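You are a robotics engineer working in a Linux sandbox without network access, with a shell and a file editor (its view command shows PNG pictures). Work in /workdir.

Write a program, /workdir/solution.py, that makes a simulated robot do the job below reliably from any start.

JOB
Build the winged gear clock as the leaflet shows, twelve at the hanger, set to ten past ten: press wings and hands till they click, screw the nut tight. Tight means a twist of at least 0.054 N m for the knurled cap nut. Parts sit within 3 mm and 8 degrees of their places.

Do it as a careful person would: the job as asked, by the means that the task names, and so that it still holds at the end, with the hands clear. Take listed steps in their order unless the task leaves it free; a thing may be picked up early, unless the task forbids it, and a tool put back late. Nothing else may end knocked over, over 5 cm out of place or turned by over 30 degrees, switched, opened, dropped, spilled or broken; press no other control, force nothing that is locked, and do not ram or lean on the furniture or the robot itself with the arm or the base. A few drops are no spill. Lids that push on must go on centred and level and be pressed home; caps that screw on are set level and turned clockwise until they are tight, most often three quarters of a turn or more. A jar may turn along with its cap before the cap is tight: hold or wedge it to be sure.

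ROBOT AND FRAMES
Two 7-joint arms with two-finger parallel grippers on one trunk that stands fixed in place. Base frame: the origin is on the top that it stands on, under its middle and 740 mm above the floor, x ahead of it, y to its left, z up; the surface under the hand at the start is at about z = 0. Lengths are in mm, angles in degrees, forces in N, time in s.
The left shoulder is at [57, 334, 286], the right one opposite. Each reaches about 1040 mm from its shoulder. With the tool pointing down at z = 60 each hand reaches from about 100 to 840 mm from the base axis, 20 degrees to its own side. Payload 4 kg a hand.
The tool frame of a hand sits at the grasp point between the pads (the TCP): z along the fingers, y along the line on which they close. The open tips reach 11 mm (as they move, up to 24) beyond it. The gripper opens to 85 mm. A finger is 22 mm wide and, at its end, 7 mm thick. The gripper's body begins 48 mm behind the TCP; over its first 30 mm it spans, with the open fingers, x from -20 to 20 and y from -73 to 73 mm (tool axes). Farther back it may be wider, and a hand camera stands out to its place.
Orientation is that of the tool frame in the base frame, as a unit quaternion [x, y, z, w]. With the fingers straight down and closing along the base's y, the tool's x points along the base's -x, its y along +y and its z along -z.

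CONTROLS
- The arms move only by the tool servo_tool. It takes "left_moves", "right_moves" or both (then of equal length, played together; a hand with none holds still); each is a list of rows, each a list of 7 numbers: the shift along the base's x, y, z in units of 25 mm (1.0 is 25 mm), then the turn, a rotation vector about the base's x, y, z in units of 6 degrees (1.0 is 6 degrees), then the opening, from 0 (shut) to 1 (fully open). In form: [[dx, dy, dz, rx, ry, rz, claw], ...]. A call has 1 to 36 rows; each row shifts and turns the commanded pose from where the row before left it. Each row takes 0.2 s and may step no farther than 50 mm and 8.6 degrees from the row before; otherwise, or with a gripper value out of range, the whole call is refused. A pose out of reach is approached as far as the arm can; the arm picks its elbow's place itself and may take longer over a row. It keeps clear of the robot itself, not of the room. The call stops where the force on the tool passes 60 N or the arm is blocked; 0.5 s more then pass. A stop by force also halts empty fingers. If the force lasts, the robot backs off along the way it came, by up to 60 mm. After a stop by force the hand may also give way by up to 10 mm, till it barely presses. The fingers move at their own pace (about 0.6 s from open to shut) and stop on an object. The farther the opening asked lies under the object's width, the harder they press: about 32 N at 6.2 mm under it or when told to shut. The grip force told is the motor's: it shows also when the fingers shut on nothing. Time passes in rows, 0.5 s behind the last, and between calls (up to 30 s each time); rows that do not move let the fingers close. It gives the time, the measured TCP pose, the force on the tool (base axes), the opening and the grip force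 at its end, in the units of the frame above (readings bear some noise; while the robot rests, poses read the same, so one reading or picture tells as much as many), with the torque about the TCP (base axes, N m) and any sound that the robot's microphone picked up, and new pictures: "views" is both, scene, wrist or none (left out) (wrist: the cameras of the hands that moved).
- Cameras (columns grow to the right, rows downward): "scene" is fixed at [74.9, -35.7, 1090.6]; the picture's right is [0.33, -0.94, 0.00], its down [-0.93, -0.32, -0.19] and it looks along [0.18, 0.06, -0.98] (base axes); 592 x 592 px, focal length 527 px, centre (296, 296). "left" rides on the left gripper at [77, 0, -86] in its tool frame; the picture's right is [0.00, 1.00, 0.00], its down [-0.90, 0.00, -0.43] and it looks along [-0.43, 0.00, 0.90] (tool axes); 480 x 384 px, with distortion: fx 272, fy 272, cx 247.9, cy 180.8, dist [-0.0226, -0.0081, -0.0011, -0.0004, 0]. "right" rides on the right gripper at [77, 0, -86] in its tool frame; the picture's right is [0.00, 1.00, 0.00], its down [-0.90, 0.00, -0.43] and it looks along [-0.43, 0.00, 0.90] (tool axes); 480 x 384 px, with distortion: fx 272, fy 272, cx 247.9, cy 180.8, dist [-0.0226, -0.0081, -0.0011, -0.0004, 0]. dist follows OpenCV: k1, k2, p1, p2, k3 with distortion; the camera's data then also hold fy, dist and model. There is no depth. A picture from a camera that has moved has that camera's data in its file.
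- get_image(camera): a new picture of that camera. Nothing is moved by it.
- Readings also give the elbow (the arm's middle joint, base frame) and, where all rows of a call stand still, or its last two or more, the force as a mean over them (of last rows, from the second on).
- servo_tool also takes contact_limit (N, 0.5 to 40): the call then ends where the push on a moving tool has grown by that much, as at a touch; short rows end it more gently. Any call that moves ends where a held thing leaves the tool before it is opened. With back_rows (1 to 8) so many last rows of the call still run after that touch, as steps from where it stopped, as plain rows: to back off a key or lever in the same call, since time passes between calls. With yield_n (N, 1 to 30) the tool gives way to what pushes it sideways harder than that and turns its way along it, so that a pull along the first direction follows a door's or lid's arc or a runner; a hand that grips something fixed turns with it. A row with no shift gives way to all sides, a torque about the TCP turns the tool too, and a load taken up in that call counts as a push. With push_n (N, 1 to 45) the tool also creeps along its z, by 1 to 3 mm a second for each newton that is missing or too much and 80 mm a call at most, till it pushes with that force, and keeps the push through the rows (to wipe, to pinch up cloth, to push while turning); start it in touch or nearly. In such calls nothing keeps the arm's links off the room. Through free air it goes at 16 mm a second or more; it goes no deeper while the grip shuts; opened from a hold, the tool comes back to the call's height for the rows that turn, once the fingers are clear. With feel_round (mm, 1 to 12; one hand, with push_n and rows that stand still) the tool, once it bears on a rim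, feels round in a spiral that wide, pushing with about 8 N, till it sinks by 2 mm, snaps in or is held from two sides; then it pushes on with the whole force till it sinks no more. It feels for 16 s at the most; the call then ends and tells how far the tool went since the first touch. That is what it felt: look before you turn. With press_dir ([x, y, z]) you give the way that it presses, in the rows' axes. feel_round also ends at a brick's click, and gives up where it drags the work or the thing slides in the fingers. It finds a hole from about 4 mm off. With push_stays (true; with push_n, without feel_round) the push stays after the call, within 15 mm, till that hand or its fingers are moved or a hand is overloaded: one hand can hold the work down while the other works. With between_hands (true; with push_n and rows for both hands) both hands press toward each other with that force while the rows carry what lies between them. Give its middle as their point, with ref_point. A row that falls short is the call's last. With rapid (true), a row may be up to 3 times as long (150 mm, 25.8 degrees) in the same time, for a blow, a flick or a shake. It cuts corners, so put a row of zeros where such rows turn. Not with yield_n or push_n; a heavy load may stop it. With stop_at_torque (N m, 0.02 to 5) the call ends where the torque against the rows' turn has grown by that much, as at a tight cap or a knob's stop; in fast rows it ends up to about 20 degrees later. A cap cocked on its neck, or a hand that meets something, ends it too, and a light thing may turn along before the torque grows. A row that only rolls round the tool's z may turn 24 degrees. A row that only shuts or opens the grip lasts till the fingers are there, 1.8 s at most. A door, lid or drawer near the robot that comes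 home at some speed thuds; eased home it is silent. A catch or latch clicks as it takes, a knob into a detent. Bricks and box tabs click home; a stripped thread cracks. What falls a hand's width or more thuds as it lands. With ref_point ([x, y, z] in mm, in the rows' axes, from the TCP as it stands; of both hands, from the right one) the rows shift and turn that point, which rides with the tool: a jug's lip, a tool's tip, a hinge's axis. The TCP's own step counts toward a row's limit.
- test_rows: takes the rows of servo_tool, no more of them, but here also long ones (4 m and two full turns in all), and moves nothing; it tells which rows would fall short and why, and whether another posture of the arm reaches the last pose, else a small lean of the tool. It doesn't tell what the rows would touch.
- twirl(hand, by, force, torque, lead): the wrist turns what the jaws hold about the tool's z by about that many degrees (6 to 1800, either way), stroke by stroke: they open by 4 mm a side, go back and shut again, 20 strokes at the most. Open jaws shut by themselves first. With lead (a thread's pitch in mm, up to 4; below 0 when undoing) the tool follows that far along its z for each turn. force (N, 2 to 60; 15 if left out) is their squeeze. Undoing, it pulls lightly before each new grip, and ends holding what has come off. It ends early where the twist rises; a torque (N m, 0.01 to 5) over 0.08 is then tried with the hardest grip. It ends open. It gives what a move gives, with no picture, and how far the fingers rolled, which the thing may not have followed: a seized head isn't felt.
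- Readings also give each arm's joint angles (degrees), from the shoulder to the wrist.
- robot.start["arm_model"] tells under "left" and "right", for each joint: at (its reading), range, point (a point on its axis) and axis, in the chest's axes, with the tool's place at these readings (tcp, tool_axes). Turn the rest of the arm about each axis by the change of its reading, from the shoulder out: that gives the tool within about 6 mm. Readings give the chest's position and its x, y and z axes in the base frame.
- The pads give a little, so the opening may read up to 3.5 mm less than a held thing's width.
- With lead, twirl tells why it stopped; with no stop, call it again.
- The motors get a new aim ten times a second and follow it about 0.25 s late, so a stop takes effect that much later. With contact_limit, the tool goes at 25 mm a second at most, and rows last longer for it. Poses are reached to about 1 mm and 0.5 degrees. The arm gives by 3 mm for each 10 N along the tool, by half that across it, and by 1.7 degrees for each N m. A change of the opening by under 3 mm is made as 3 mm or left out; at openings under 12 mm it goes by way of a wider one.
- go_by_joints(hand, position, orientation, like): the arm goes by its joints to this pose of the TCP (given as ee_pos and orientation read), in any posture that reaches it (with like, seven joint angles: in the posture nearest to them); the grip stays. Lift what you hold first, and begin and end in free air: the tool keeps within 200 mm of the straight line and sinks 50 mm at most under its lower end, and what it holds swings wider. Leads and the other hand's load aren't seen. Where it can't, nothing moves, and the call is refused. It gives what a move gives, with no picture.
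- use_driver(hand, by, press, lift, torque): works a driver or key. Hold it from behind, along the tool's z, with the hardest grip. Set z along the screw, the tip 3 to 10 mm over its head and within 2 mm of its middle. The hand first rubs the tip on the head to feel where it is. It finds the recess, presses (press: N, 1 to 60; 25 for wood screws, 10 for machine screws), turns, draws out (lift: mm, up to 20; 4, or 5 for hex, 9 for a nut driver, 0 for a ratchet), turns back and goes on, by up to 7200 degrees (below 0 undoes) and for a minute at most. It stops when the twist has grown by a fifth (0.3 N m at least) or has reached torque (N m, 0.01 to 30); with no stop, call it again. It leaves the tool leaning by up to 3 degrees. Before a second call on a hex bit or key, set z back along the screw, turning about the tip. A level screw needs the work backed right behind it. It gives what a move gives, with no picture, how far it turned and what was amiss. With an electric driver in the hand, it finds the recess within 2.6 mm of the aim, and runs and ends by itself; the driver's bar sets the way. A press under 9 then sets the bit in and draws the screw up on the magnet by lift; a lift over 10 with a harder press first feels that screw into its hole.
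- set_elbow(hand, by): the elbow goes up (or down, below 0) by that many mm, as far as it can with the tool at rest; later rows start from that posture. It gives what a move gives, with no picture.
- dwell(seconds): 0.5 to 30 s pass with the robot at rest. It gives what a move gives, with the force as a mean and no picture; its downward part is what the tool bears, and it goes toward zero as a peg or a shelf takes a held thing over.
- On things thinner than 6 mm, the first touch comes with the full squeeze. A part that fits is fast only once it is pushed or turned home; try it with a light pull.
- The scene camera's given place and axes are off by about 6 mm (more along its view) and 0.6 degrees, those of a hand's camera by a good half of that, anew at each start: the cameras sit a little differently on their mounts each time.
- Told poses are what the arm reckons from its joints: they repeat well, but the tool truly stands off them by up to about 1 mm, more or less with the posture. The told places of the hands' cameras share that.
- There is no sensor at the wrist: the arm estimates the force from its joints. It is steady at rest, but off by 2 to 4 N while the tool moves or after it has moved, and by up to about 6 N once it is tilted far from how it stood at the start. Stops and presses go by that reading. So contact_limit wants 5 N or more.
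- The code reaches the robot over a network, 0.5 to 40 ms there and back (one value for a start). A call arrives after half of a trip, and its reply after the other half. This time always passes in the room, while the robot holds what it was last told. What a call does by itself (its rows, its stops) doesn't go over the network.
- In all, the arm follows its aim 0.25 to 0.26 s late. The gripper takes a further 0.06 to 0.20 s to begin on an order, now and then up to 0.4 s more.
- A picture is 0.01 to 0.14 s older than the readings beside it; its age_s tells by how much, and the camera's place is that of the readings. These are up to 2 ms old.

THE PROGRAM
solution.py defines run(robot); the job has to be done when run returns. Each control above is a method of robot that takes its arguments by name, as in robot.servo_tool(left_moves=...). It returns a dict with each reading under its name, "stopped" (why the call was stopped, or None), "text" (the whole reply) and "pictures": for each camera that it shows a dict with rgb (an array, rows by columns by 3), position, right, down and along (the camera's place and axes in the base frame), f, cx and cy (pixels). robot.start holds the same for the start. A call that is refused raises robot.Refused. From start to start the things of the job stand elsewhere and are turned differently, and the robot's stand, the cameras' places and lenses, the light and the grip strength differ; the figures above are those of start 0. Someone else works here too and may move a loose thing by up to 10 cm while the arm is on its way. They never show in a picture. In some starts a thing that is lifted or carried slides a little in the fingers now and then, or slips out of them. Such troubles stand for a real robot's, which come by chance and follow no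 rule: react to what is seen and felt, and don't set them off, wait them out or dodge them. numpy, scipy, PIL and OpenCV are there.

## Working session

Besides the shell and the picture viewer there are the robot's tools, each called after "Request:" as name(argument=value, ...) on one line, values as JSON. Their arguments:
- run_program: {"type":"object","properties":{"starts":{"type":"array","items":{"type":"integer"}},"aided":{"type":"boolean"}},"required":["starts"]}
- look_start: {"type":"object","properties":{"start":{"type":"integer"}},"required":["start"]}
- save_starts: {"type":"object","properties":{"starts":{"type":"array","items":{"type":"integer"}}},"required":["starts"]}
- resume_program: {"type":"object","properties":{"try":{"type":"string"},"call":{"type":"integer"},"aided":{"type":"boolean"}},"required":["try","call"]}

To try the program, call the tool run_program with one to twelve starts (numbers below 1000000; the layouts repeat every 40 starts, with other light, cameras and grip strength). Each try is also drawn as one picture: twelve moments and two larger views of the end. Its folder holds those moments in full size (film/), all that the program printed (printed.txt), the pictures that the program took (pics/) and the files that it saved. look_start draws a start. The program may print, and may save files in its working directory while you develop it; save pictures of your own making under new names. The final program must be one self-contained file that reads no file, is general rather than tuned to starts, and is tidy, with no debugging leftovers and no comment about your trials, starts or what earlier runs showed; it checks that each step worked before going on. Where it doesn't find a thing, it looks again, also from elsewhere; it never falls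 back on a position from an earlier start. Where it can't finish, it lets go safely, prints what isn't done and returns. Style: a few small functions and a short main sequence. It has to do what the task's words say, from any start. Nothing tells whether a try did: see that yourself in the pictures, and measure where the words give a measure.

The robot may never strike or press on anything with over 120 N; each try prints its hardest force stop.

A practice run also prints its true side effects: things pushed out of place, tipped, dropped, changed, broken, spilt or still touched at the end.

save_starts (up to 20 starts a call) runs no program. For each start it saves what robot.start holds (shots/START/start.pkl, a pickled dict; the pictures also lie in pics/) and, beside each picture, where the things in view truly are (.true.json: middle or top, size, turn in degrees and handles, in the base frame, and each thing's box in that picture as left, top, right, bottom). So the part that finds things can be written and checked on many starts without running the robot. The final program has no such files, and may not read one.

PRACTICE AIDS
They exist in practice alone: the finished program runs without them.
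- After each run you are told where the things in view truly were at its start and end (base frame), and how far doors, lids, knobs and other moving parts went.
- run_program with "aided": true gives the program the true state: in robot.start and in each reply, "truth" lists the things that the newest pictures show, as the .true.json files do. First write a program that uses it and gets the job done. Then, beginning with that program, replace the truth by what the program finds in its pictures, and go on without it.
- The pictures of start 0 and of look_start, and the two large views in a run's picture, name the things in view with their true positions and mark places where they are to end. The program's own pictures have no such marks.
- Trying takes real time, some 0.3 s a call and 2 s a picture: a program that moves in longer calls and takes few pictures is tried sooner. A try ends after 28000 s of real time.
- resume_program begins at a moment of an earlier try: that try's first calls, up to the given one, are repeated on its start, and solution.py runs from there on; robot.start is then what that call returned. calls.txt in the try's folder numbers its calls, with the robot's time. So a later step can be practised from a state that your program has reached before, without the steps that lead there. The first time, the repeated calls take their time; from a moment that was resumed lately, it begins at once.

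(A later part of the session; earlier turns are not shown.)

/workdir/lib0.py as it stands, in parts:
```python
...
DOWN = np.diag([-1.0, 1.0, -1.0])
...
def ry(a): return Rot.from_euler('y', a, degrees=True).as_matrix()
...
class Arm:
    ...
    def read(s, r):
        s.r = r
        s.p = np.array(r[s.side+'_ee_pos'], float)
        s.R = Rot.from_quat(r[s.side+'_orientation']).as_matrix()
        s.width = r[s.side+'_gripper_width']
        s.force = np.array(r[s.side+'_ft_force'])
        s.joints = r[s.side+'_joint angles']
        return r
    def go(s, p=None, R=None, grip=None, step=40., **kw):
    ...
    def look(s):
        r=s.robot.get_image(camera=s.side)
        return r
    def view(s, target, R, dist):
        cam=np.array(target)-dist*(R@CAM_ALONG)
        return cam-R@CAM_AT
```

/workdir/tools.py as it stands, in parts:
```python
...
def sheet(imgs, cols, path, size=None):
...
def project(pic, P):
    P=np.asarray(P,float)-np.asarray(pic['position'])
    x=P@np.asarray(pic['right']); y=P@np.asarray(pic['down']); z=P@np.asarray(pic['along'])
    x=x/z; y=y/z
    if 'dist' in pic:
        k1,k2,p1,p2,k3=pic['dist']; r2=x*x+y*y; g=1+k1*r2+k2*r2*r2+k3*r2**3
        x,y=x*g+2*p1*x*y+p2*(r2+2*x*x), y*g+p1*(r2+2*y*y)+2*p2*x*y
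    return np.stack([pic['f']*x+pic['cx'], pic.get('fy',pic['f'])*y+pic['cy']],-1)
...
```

View /workdir/v/a.png

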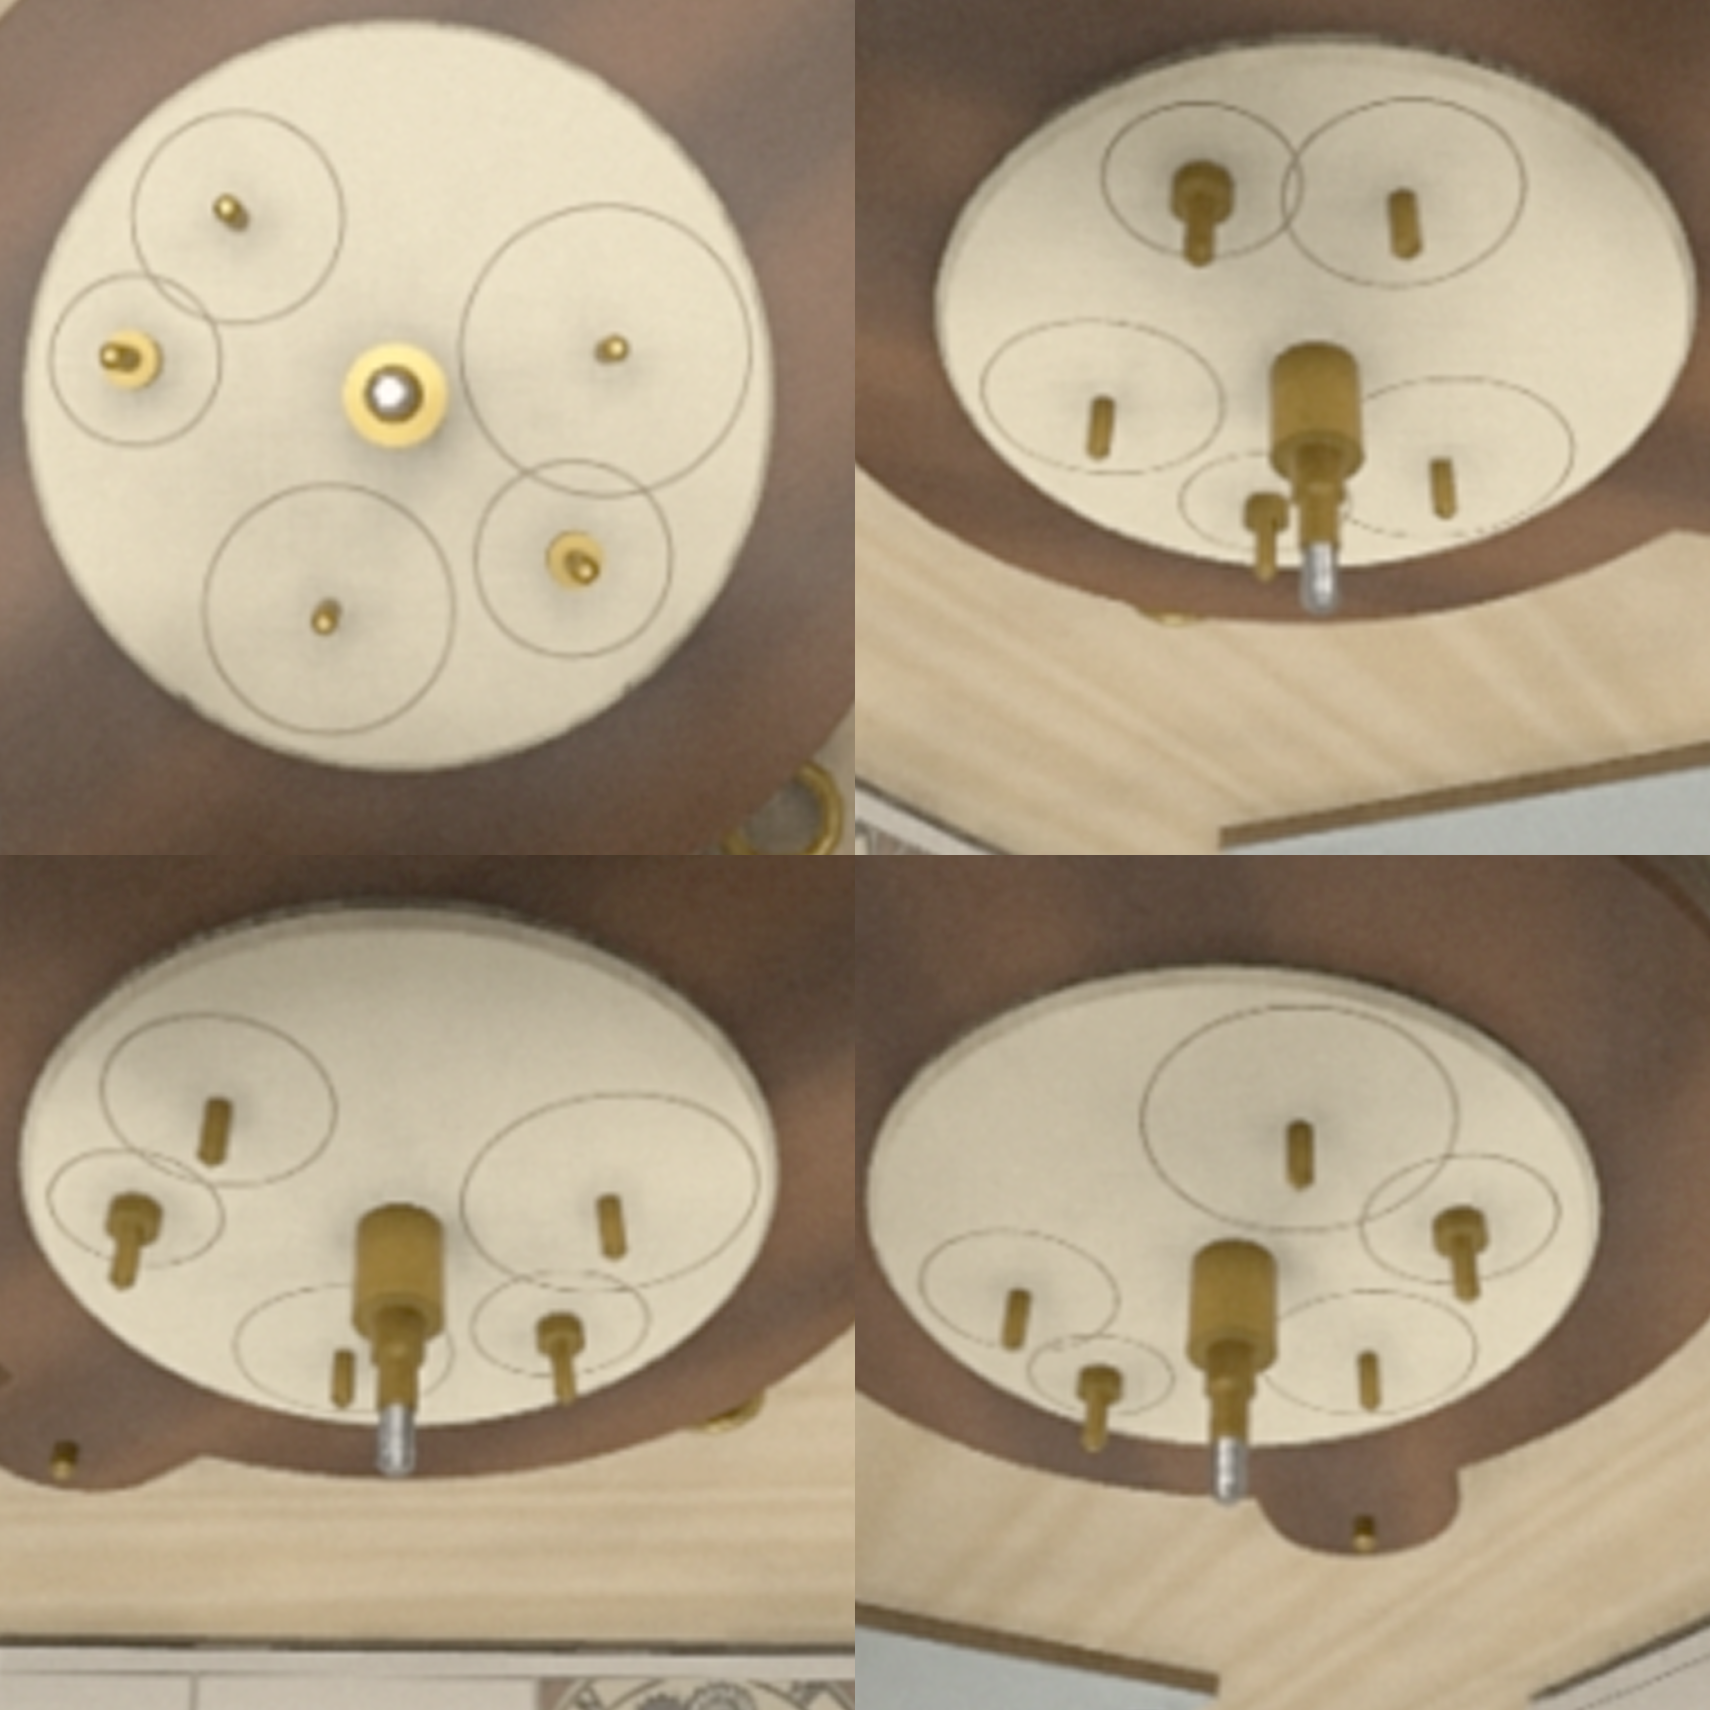

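View /workdir/runs/005_start4/film.png

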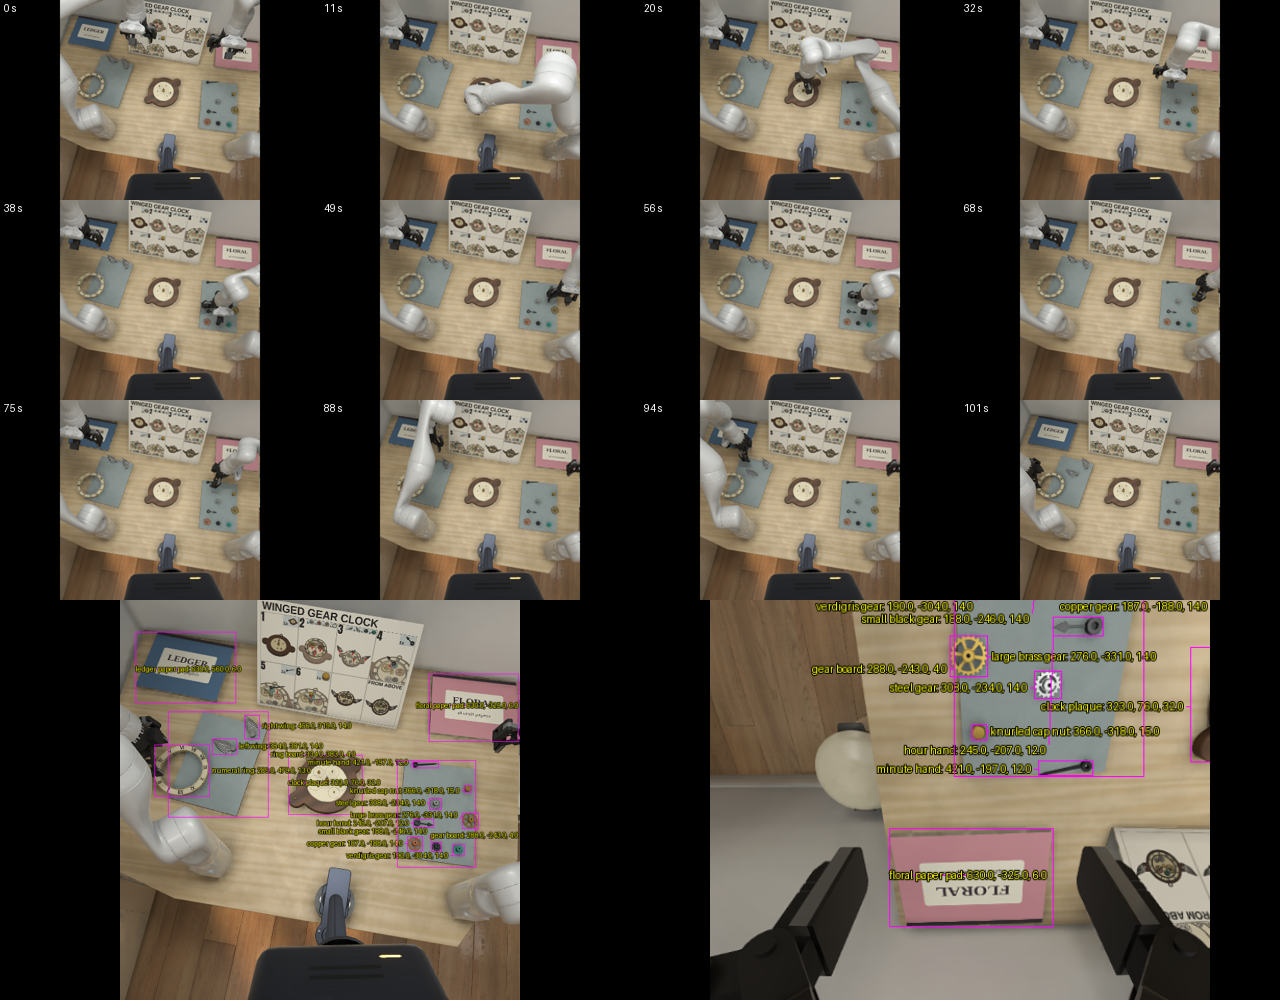

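```bash
cd /workdir; cat >> tools.py <<'EOF'
from scipy.spatial.transform import Rotation as Rot
def rz(a): return Rot.from_euler('z', a, degrees=True).as_matrix()
def rectify(pic,o,R,h,res,z=0):
    g=np.arange(-h,h,res)+res/2
    X,Y=np.meshgrid(g,-g)
    P=np.stack([X,Y,np.full_like(X,z)],-1)@R.T+o
    uv=project(pic,P).astype(np.float32)-0.5
    return cv2.remap(pic['rgb'][:,:,::-1].copy(),uv[...,0],uv[...,1],cv2.INTER_CUBIC)
def grid(im,h,res,step=10):
    im=im.copy()
    for k in np.arange(-int(h/step)*step,h,step):
        c=int((k+h)/res)
        col=(0,0,255) if k==0 else (255,128,0)
        o=im.copy(); cv2.line(o,(c,0),(c,im.shape[0]),col,1); cv2.line(o,(0,c),(im.shape[1],c),col,1)
        im=cv2.addWeighted(im,.6,o,.4,0)
    return im
EOF
python3 -c "
from tools import *
log=pickle.load(open('runs/005_start4/log.pkl','rb'))
ims=[grid(rectify(log[i]['pic'],np.array([316,69.6,0]),rz(-48),125,0.3,z=20),125,.3) for i in (1,10)]
sheet(ims,2,'v/a.png')
for l in log[:4]:
    p=l['pic'];R=l['R']; print(R.T@(p['position']-l['p']),R.T@p['right'],R.T@p['down'],R.T@p['along'])
"
```

```text
[ 77.71947332  -0.18594316 -85.8215526 ] [ 1.05555191e-03  1.00000405e+00 -1.24325113e-05] [-0.90302237  0.00095018 -0.42961014] [-4.29610623e-01  4.57161247e-04  9.03018313e-01]
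[ 77.28902924   0.12946246 -85.70676286] [-1.53090150e-04  1.00000892e+00  3.76766346e-04] [-9.03633472e-01  5.52988640e-05 -4.28293935e-01] [-4.28300115e-01 -4.52330676e-04  9.03626841e-01]
[ 77.54425667  -0.36370444 -86.2920389 ] [ 1.60922469e-03  1.00001078e+00 -3.01559981e-04] [-0.9028933   0.00122743 -0.42992073] [-0.4299072   0.00099742  0.90289538]
[ 7.75579180e+01 -2.35394107e-03 -8.65236924e+01] [ 1.18713282e-03  1.00001267e+00 -2.75212727e-04] [-0.90325243  0.00099621 -0.42915806] [-4.29080124e-01  7.69520753e-04  9.03211883e-01]
```

View /workdir/v/a.png

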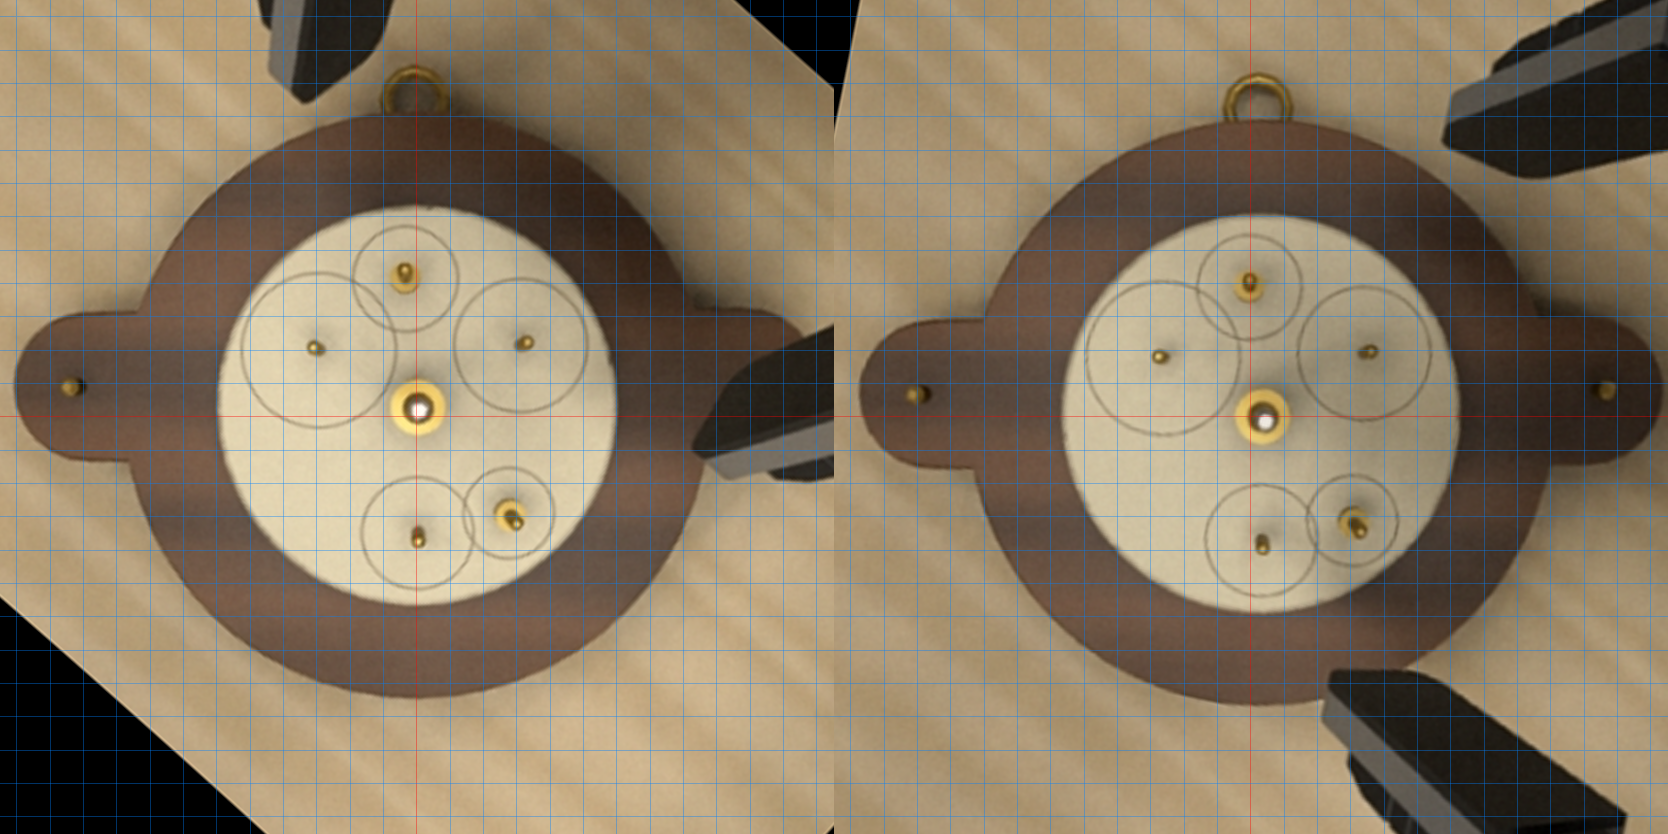

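```bash
cd /workdir; cat > ba.py <<'EOF'
from tools import *
from scipy.optimize import least_squares
from scipy.ndimage import map_coordinates, gaussian_filter1d
log=pickle.load(open('runs/005_start4/log.pkl','rb'))[:13]
def campic(pic,d,e=np.zeros(6)):
    Rc=np.stack([pic['right'],pic['down'],pic['along']],1)
    p=pic['position']+Rc@(d[:3]+e[:3]); Rc=Rc@Rot.from_rotvec(np.radians(d[3:]+e[3:])).as_matrix()
    return dict(pic,position=p,right=Rc[:,0],down=Rc[:,1],along=Rc[:,2])
# geom: 5 circles (x,y,r), dial r, dial z, plaque r, plaque z, ear x,y,r
g0=np.array([-29.5,17.5,23,31,18,20,-3.5,38,16,0,-38,17,27.5,-32,13.5, 59,22, 86,18, 98,5,22.])
def model(g):
    P=[];N=[];K=[]
    def arc(x,y,r,z,k,a0=0,a1=360,n=40):
        a=np.radians(np.linspace(a0,a1,n,endpoint=False)); d=np.stack([np.cos(a),np.sin(a),0*a],1)
        P.append(d*r+[x,y,z]);N.append(d);K.append(np.full(n,k))
    for i in range(5): arc(*g[3*i:3*i+3],g[16],0)
    arc(0,0,g[15],g[16],1,n=90)
    arc(0,0,g[17],g[18],2,25,155,40);arc(0,0,g[17],g[18],2,200,340,40)
    arc(g[19],g[20],g[21],g[18],2,-80,80,20);arc(-g[19],g[20],g[21],g[18],2,100,260,20)
    return np.concatenate(P),np.concatenate(N),np.concatenate(K)
nv=len(log)
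x=np.concatenate([[316,69.6,-48],np.zeros(6),g0,np.zeros(6*nv)])
def proj(x,i):
    P,N,K=model(x[9:31]); R=rz(x[2]); o=np.array([x[0],x[1],0])
    pic=campic(log[i]['pic'],x[3:9],x[31+6*i:37+6*i])
    W=P@R.T+o; T=np.cross([0,0,1],N)@R.T
    uv=project(pic,W); t=project(pic,W+.1*T)-uv; n=np.stack([-t[:,1],t[:,0]],1); n/=np.linalg.norm(n,axis=1)[:,None]
    s=np.sign(((project(pic,W+.1*N@R.T)-uv)*n).sum(1)); n*=s[:,None]
    away=((W-pic['position'])*(N@R.T)).sum(1)>0
    return uv,n,K,away
for rng in (9,6,4,3,2,2):
    obs=[]
    for i in range(nv):
        uv,n,K,away=proj(x,i)
        G=log[i]['pic']['rgb'].astype(float).mean(2)
        s=np.arange(-rng-3,rng+3.01,.25)
        q=uv[:,None]+n[:,None]*s[None,:,None]-.5
        prof=map_coordinates(G,[q[...,1],q[...,0]],order=3,mode='nearest')
        d1=gaussian_filter1d(prof,2,order=1)*4; d2=gaussian_filter1d(prof,3,order=2)*16
        sc=np.where(K[:,None]==0,d2,np.where(K[:,None]==1,-d1,d1))[:,12:-12]; ss=s[12:-12]
        j=sc.argmax(1); jj=np.clip(j,1,len(ss)-2); r=np.arange(len(j))
        a,b,c=sc[r,jj-1],sc[r,jj],sc[r,jj+1]
        off=ss[jj]+.25*np.clip((a-c)/(2*(a-2*b+c)-1e-9),-1,1)
        ok=(j==jj)&(b>3)&((K==0)|away)&(prof.min(1)>25)
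        obs.append((uv+n*off[:,None],n,ok))
    def res(x):
        r=[((proj(x,i)[0]-m)*n).sum(1)[ok]/.3 for i,(m,n,ok) in enumerate(obs)]
        e=x[31:].reshape(-1,6)/np.array([.3,.3,.3,.06,.06,.06])
        return np.concatenate(r+[e.ravel(),x[3:6]/3,x[6:9]/.4])
    o=least_squares(res,x,loss='soft_l1',max_nfev=12); x=o.x
    print(rng,np.median(abs(o.fun))*.3,len(o.fun))
np.set_printoptions(precision=2,suppress=True,linewidth=150)
print(x[:9]);print(x[9:24].reshape(5,3),x[24:31]);print(x[31:].reshape(-1,6))
c=x[9:24].reshape(5,3); print(np.hypot(c[:,0],c[:,1]),np.degrees(np.arctan2(c[:,1],c[:,0])))
pickle.dump((x,[campic(log[i]['pic'],x[3:9],x[31+6*i:37+6*i]) for i in range(nv)]),open('ba4.pkl','wb'))
EOF
time python3 ba.py
```

```text
9 0.31100277073035687 4899
6 0.12478948673168246 4926
4 0.11861930307523283 4928
3 0.11732137495628583 4905
2 0.11554175416973214 4913
2 0.11523379252450147 4909
[315.5   69.79 -47.84  -1.38  -2.67   7.42   0.15  -0.17   0.18]
[[-27.94  16.07  21.94]
 [ 29.55  17.07  18.93]
 [ -3.15  36.22  14.89]
 [ -0.1  -36.22  15.93]
 [ 25.87 -30.68  12.9 ]] [56.71 22.27 86.12 17.03 96.31  6.03 21.84]
[[ 0.21  0.1  -0.04  0.06 -0.05  0.03]
 [ 0.03  0.17  0.12  0.06 -0.04 -0.01]
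 [ 0.03 -0.34  0.12 -0.09 -0.01 -0.  ]
 [-0.14  0.3  -0.11  0.06 -0.04 -0.02]
 [ 0.3  -0.26 -0.08 -0.03 -0.02 -0.04]
 [ 0.07  0.5  -0.15  0.18 -0.01 -0.07]
 [ 0.05 -0.09  0.14 -0.    0.1   0.02]
 [-0.18 -0.16 -0.1  -0.01  0.1   0.05]
 [ 0.02 -0.34  0.03 -0.    0.08  0.02]
 [-0.09  0.48  0.06  0.21  0.02  0.01]
 [-0.09 -0.17 -0.08 -0.1  -0.02  0.02]
 [-0.05 -0.31  0.14 -0.25 -0.01 -0.03]
 [-0.1   0.42 -0.01 -0.04 -0.    0.  ]]
[32.23 34.13 36.35 36.22 40.13] [150.09  30.02  94.97 -90.16 -49.87]
real	0m18.876s
user	0m23.344s
sys	0m0.163s
```

```bash
cd /workdir; cat >> tools.py <<'EOF'
def elevation(pic,foot,w=10,z0=10,z1=70,res=0.1,gamma=.7):
    d=np.asarray(foot)-pic['position']; d[2]=0; d/=np.linalg.norm(d); r=np.array([d[1],-d[0],0])
    U,Z=np.meshgrid(np.arange(-w,w,res)+res/2,np.arange(z1,z0,-res)-res/2)
    P=np.array([foot[0],foot[1],0])+U[...,None]*r+Z[...,None]*np.array([0,0,1.])
    uv=project(pic,P).astype(np.float32)-.5
    im=cv2.remap(pic['rgb'][:,:,::-1].copy(),uv[...,0],uv[...,1],cv2.INTER_CUBIC)
    im=(255*(im/255.)**gamma).astype(np.uint8)
    for z in range(int(z0),int(z1)):
        y=int((z1-z)/res); cv2.line(im,(0,y),(14 if z%5==0 else 6,y),(0,0,255),1)
        if z%5==0: cv2.putText(im,str(z),(16,y+4),0,.4,(0,0,255))
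    for u in range(-int(w),int(w)+1): c=int((u+w)/res); cv2.line(im,(c,0),(c,14 if u%5==0 else 6),(255,0,0),1)
    cv2.line(im,(int(w/res),0),(int(w/res),im.shape[0]),(255,0,0),1)
    return im
EOF
python3 -c "
from tools import *
x,pics=pickle.load(open('ba4.pkl','rb'))
R=rz(x[2]);o=np.array([x[0],x[1],0])
pins=[(0,0)]+[tuple(c[:2]) for c in x[9:24].reshape(5,3)]+[(96.3,6),(-96.3,6)]
ims=[elevation(pics[i],R@np.array([*p,0])+o) for i in (3,5) for p in pins]
sheet(ims,8,'v/a.png')
"
```

```text
(no output)
```

View /workdir/v/a.png

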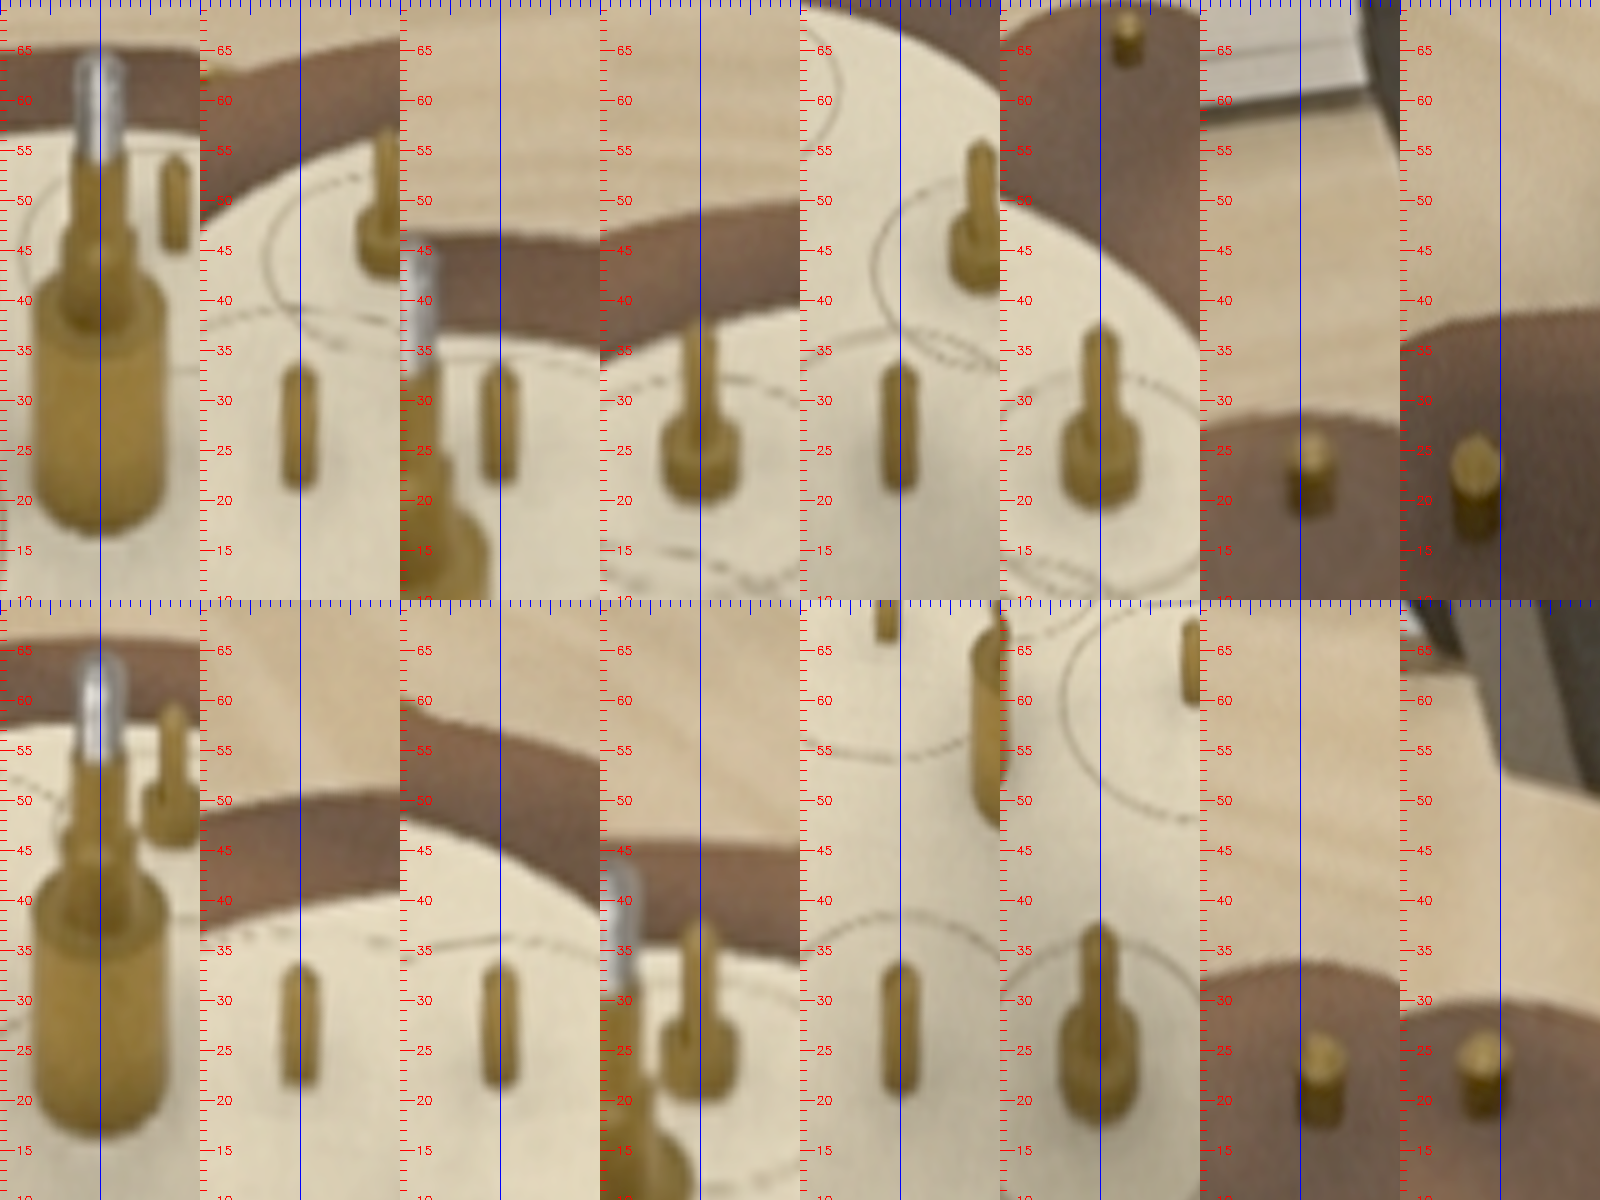

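```bash
cd /workdir; cat > body.py <<'EOF'

def run(robot):
    L=Arm(robot,'left'); Rr=Arm(robot,'right')
    T={t['name']:t for t in robot.start['truth']}
    log=[]
    def shot(A,name,target,yaw,pitch,dist):
        R=rz(yaw)@ry(pitch)@DOWN
        p=A.view(target,R,dist)
        r=A.go(p,R)
        if np.linalg.norm(A.p-p)>3: print('short',name,yaw,pitch,p,A.p)
        p1=A.p
        A.read(robot.dwell(seconds=.5))
        pic=A.look()['pictures'][A.side]
        log.append(dict(name=name,side=A.side,pic=pic,p=A.p,R=A.R,joints=A.joints,width=A.width))
        print(name,yaw,pitch,A.joints,(p1-p).round(1),(A.p-p).round(1),(A.R.T@(pic['position']-A.p)).round(2))
    Rr.go([350,-430,300],DOWN)
    L.go([380,200,250],DOWN)
    z=[[0,0,0,0,0,0,1]]
    for k in range(3): L.read(robot.dwell(seconds=.5)); print('dwell',L.p,L.force)
    for k in range(4): L.read(robot.servo_tool(left_moves=z)); print('zero',L.p,L.force)
    for k in range(6): L.read(robot.servo_tool(left_moves=[[0.3/25,0,0,0,0,0,1]])); print('0.3',L.p,L.force)
    for k in range(4): L.read(robot.servo_tool(left_moves=[[(-1)**k,0,0,0,0,0,1]]*2)); print('50',L.p,L.force)
    print(L.r['text'])
    print(robot.test_rows(left_moves=[[-12,5,-8,0,0,0,1]]))
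    print(robot.test_rows(left_moves=[[0,0,0,0,0,20,1]]))
    c=np.array([316,70,22.])
    for yaw,pitch,d in [(0,0,200),(-90,0,200),(-180,0,200),(-180,-20,200),(-180,25,180),(-90,-20,180),(0,-20,180)]:
        shot(L,'plaque',c,yaw,pitch,d)
    L.go([400,300,160],DOWN)
    for n in ['right wing','numeral ring']:
        c=np.array(T[n]['centre'])
        for yaw,pitch,d in [(0,25,140),(0,0,140),(-60,10,140),(-120,0,140)]:
            shot(L,n,c,yaw,pitch,d+(50 if 'ring' in n else 0))
    for g in (0,0.2,0.5):
        L.go([400,300,160],DOWN,grip=g); L.go(); shot(L,'fingers',[400,300,0],0,0,300); print(L.width)
    L.go([400,100,200],DOWN,grip=1)
    for y in (-55,-40): shot(L,'leaflet',[565,y,55],0,-28,150)
    pickle.dump(log,open('log.pkl','wb'))
EOF
cat lib0.py body.py > solution.py
```

```text
(no output)
```

Request:
run_program(starts=[4], aided=true)

```text
start 4: the program ran to its end; ended at 86 s after 89 calls; force stops 0; side effects: pressed on wally- with the arm or base; picture: runs/006_start4/film.png
truly, at the start (base frame, mm): clock plaque middle [323.0, 76.0, 32.0], turned -48.0 degrees; numeral ring middle [289.0, 479.0, 13.0], turned 104.0 degrees; large brass gear middle [276.0, -331.0, 14.0], turned 141.0 degrees; copper gear middle [187.0, -188.0, 14.0], turned -88.0 degrees; steel gear middle [308.0, -234.0, 14.0], turned -88.0 degrees; verdigris gear middle [190.0, -304.0, 14.0], turned -88.0 degrees; small black gear middle [188.0, -246.0, 14.0], turned -88.0 degrees; hour hand middle [245.0, -207.0, 12.0], turned -178.0 degrees; minute hand middle [421.0, -197.0, 12.0], turned -167.0 degrees; left wing middle [472.0, 403.0, 14.0], turned -82.0 degrees; right wing middle [456.0, 319.0, 14.0], turned -6.0 degrees; knurled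 cap nut middle [366.0, -318.0, 15.0], turned 100.0 degrees; clock leaflet middle [624.0, 102.0, 133.0], turned -92.0 degrees; gear board middle [288.0, -243.0, 4.0], turned -88.0 degrees; ring board middle [334.0, 383.0, 4.0], turned -96.0 degrees; floral paper pad middle [630.0, -325.0, 6.0], turned -88.0 degrees
truly, at the end (base frame, mm): clock plaque middle [323.0, 76.0, 32.0], turned -48.0 degrees; numeral ring middle [289.0, 479.0, 13.0], turned 104.0 degrees; large brass gear middle [276.0, -331.0, 14.0], turned 141.0 degrees; copper gear middle [187.0, -188.0, 14.0], turned -88.0 degrees; steel gear middle [308.0, -234.0, 14.0], turned -88.0 degrees; verdigris gear middle [190.0, -304.0, 14.0], turned -88.0 degrees; small black gear middle [188.0, -246.0, 14.0], turned -88.0 degrees; hour hand middle [245.0, -207.0, 12.0], turned -178.0 degrees; minute hand middle [421.0, -197.0, 12.0], turned -167.0 degrees; right wing middle [456.0, 319.0, 14.0], turned -6.0 degrees; knurled cap nut middle [366.0, -318.0, 15.0], turned 100.0 degrees; clock leaflet middle [624.0, 102.0, 133.0], turned -92.0 degrees; floral paper pad middle [630.0, -325.0, 6.0], turned -88.0 degrees; gear board middle [288.0, -243.0, 4.0], turned -88.0 degrees
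0.8 -0.8] [0.7 0.  0.4] [ 77.35   0.2  -86.32]
right wing 0 0 [-41.6, 75.8, -87.8, 110.2, 77.2, 83.2, 112.5] [ 0.   0.3 -0.2] [ 0.1 -0.1 -0.3] [ 77.42   0.1  -85.84]
right wing -60 10 [-31.3, 78.4, -88.1, 105.1, 77.1, 94.8, 166.8] [ 0.2 -0.5  0.3] [ 0.1 -0.   0.5] [ 76.99  -0.25 -86.23]
short right wing -120 0 [447.67       304.57201677  54.28      ] [462.1 300.4  51.8]
right wing -120 0 [-29.7, 96.3, -109.0, 108.8, 88.5, 117.4, 174.9] [14.4 -4.2 -2.5] [14.6 -4.2 -2.3] [ 77.17  -0.24 -86.21]
stopped stopped in row 10 (left hand): the arm was blocked (upper arm on something outside); the commanded pose is now the measured one
short numeral ring 0 25 [320.65130211 479.          92.44716216] [329.3 461.4  85.1]
numeral ring 0 25 [-61.0, 73.5, -86.0, 109.7, 58.6, 98.0, 139.4] [  8.6 -17.6  -7.3] [  9.1 -17.6  -7.1] [ 77.27   0.3  -86.12]
stopped stopped in row 2 (left hand): the arm was blocked (upper arm on something outside); the commanded pose is now the measured one
short numeral ring 0 0 [284.11 479.    98.38] [328.9 456.2  84.7]
numeral ring 0 0 [-61.1, 69.0, -82.4, 111.6, 57.1, 92.0, 141.8] [ 44.8 -22.8 -13.7] [ 44.7 -22.8 -13.8] [ 7.713e+01 -7.000e-02 -8.635e+01]
stopped stopped in row 7 (left hand): the arm was blocked (upper arm on something outside); the commanded pose is now the measured one
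short numeral ring -60 10 [294.00518575 470.33076398  97.93202554] [308.9 460.9  94.7]
numeral ring -60 10 [-64.7, 68.2, -92.8, 126.7, 65.9, 91.9, 164.6] [14.9 -9.4 -3.2] [14.9 -9.6 -3.2] [ 77.09  -0.43 -85.81]
stopped stopped in row 3 (left hand): the arm was blocked (upper arm on something outside); the commanded pose is now the measured one
short numeral ring -120 0 [291.445      483.23486422  98.38      ] [311.7 451.2 101.8]
numeral ring -120 0 [-63.0, 67.9, -95.5, 128.9, 66.5, 92.8, 171.2] [ 20.3 -32.    3.4] [ 20.4 -32.1   3.3] [ 76.91  -0.22 -85.98]
fingers 0 0 [-52.7, 48.0, -98.9, 122.4, 49.4, 74.9, 112.6] [0.5 0.3 0.4] [0.6 0.3 0.2] [ 77.15  -0.1  -86.39]
0.0
fingers 0 0 [-52.7, 48.1, -99.1, 122.5, 49.6, 75.0, 112.2] [0.2 0.2 0.6] [ 0.5 -0.2  0.3] [ 77.2    0.27 -86.4 ]
16.8
fingers 0 0 [-52.9, 47.6, -98.8, 122.7, 49.3, 74.4, 112.6] [-0.8  0.4  0.2] [-0.3  0.1  0.2] [ 7.72e+01 -3.00e-02 -8.62e+01]
42.9
leaflet 0 -28 [17.9, 57.6, -56.4, 88.6, 83.3, 64.8, 78.9] [ 0.7  1.7 -0.2] [ 0.5  1.5 -0.3] [ 7.708e+01  6.000e-02 -8.655e+01]
leaflet 0 -28 [16.0, 57.1, -57.3, 90.8, 84.0, 64.6, 78.3] [-0.2 -1.   0.4] [-0.2 -0.9  0.3] [ 7.717e+01  6.000e-02 -8.660e+01]
```

```bash
cd /workdir; head -50 runs/006_start4/printed.txt | cut -c1-400
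```

```text
dwell [379.6 200.6 250.6] [-0.9  2.4  1.8]
dwell [379.6 200.6 250.6] [-0.9  2.5  1.8]
dwell [379.6 200.6 250.6] [-0.8  2.4  1.8]
zero [379.6 200.6 250.6] [-0.8  2.5  1.8]
zero [379.6 200.6 250.6] [-0.8  2.4  1.8]
zero [379.6 200.6 250.6] [-0.8  2.5  1.8]
zero [379.6 200.6 250.6] [-0.8  2.6  1.8]
0.3 [379.6 200.6 250.6] [-0.9  2.4  1.7]
0.3 [380.7 199.5 250.5] [-1.1  0.   1.5]
0.3 [380.7 199.5 250.6] [-1.2  0.   1.4]
0.3 [380.7 199.5 250.6] [-1.1 -0.1  1.5]
0.3 [381.6 199.8 250.4] [-1.5  0.8  1.2]
0.3 [381.6 199.8 250.4] [-1.5  0.7  1.3]
50 [431.5 199.8 249.8] [-0.8  2.7  1.7]
50 [381.8 200.1 249.5] [-1.4  1.8  1.8]
50 [432.1 200.2 249.4] [-1.6  1.7  1.3]
50 [381.  199.6 250. ] [-1.5 -0.1  0.9]
time_s: 18.8
left_ee_pos: [381.0, 199.6, 250.0]
left_orientation: [0.0, 1.0, 0.001, 0.002]
left_ft_force: [-1.5, -0.1, 0.9]
left_torque: [0.16, -0.36, 0.07]
left_gripper_width: 85.2
left_grasp_force: 0.1
left_joint angles: [-32.5, 24.4, -74.4, 106.5, 25.6, 68.5, 129.7]
left_elbow: [197.0, 429.1, 672.2]
right_ee_pos: [350.8, -429.4, 300.3]
right_orientation: [0.001, 1.0, 0.0, 0.0]
right_ft_force: [0.0, 0.1, 0.3]
right_torque: [-0.13, 0.13, 0.08]
right_gripper_width: 85.2
right_grasp_force: 0.0
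right_joint angles: [-90.3, 20.3, -91.4, 105.3, 20.9, 76.2, 173.5]
right_elbow: [47.0, -470.0, 683.0]
left joints allow a turn about the tool's z of: [90.0, -330.0]
chest position: [-0.0, -0.0, 285.7]
chest axes: [[1.0, 0.0, 0.0], [0.0, 1.0, 0.0], [0.0, 0.0, 1.0]]
{'stopped': None, 'text': 'left hand would fall short: row 1 (row 1: joint 4 at its end (1 is at the shoulder); short by 171.0 mm and 0.0 degrees; no clear posture reaches the last pose from here)', 'left hand would fall short': 'row 1 (row 1: joint 4 at its end (1 is at the shoulder); short by 171.0 mm and 0.0 degrees; no clear posture reaches the last pose from here)', 'truth': [{'name': 'clock 
{'stopped': None, 'text': 'every row is in reach', 'every row is in reach': '', 'truth': [{'name': 'clock plaque', 'centre': [323.0, 76.0, 32.0], 'size': [236.0, 189.0, 64.0], 'yaw': -48.0, 'tilt': 0, 'foot_top_z': [0.0, 64.0]}, {'name': 'numeral ring', 'centre': [289.0, 479.0, 13.0], 'size': [152.0, 152.0, 11.0], 'yaw': 104.0, 'tilt': 0, 'foot_top_z': [8.0, 19.0]}, {'name': 'large brass gear', 'c
plaque 0 0 [7.4, 35.0, -55.3, 117.6, 39.2, 47.8, 94.1] [-0.2 -0.3 -0.1] [0.1 0.  0.2] [ 77.27   0.15 -86.25]
plaque -90 0 [-2.7, 49.4, -76.5, 117.1, 55.9, 63.2, 168.9] [ 0.9  0.4 -0.4] [0.9 0.5 0.1] [ 76.95  -0.18 -86.38]
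short plaque -180 0 [325.2  70.  116.4] [319.2  77.3 115.9]
plaque -180 0 [5.9, 92.0, -119.5, 116.9, 77.6, 117.2, 175.4] [-6.   7.3 -0.5] [-6.   7.3 -0.3] [ 76.41  -0.19 -85.96]
short plaque -180 -20 [356.93187364  70.         107.56039808] [318.1  76.8 116.1]
plaque -180 -20 [6.0, 91.9, -119.5, 117.0, 77.5, 117.2, 175.7] [-38.8   6.8   8.5] [-38.7   6.9   8.5] [ 76.59  -0.21 -86.29]
short plaque -180 25 [284.25452805  70.          91.45078121] [316.5  76.9 116. ]
plaque -180 25 [6.3, 91.7, -119.4, 117.5, 77.5, 117.2, 175.5] [32.2  6.9 24.5] [32.2  6.9 24.5] [ 76.43  -0.25 -86.01]
plaque -90 -20 [-15.0, 93.5, -116.0, 133.0, 84.4, 93.8, 152.3] [-0.1 -0.5  0.6] [ 0.1 -0.1  0.3] [ 76.46  -0.32 -86.31]
plaque 0 -20 [14.3, 65.7, -90.3, 132.6, 83.1, 90.4, 34.2] [ 0.4  0.9 -0.1] [ 0.4  0.8 -0.1] [ 77.4    0.15 -86.35]
right wing 0 25 [-31.0, 82.6, -83.4, 80.1, 62.8, 101.4, 130.6] [ 0.9  0.8 -0.8] [0.7 0.  0.4] [ 77.35   0.2  -86.32]
```

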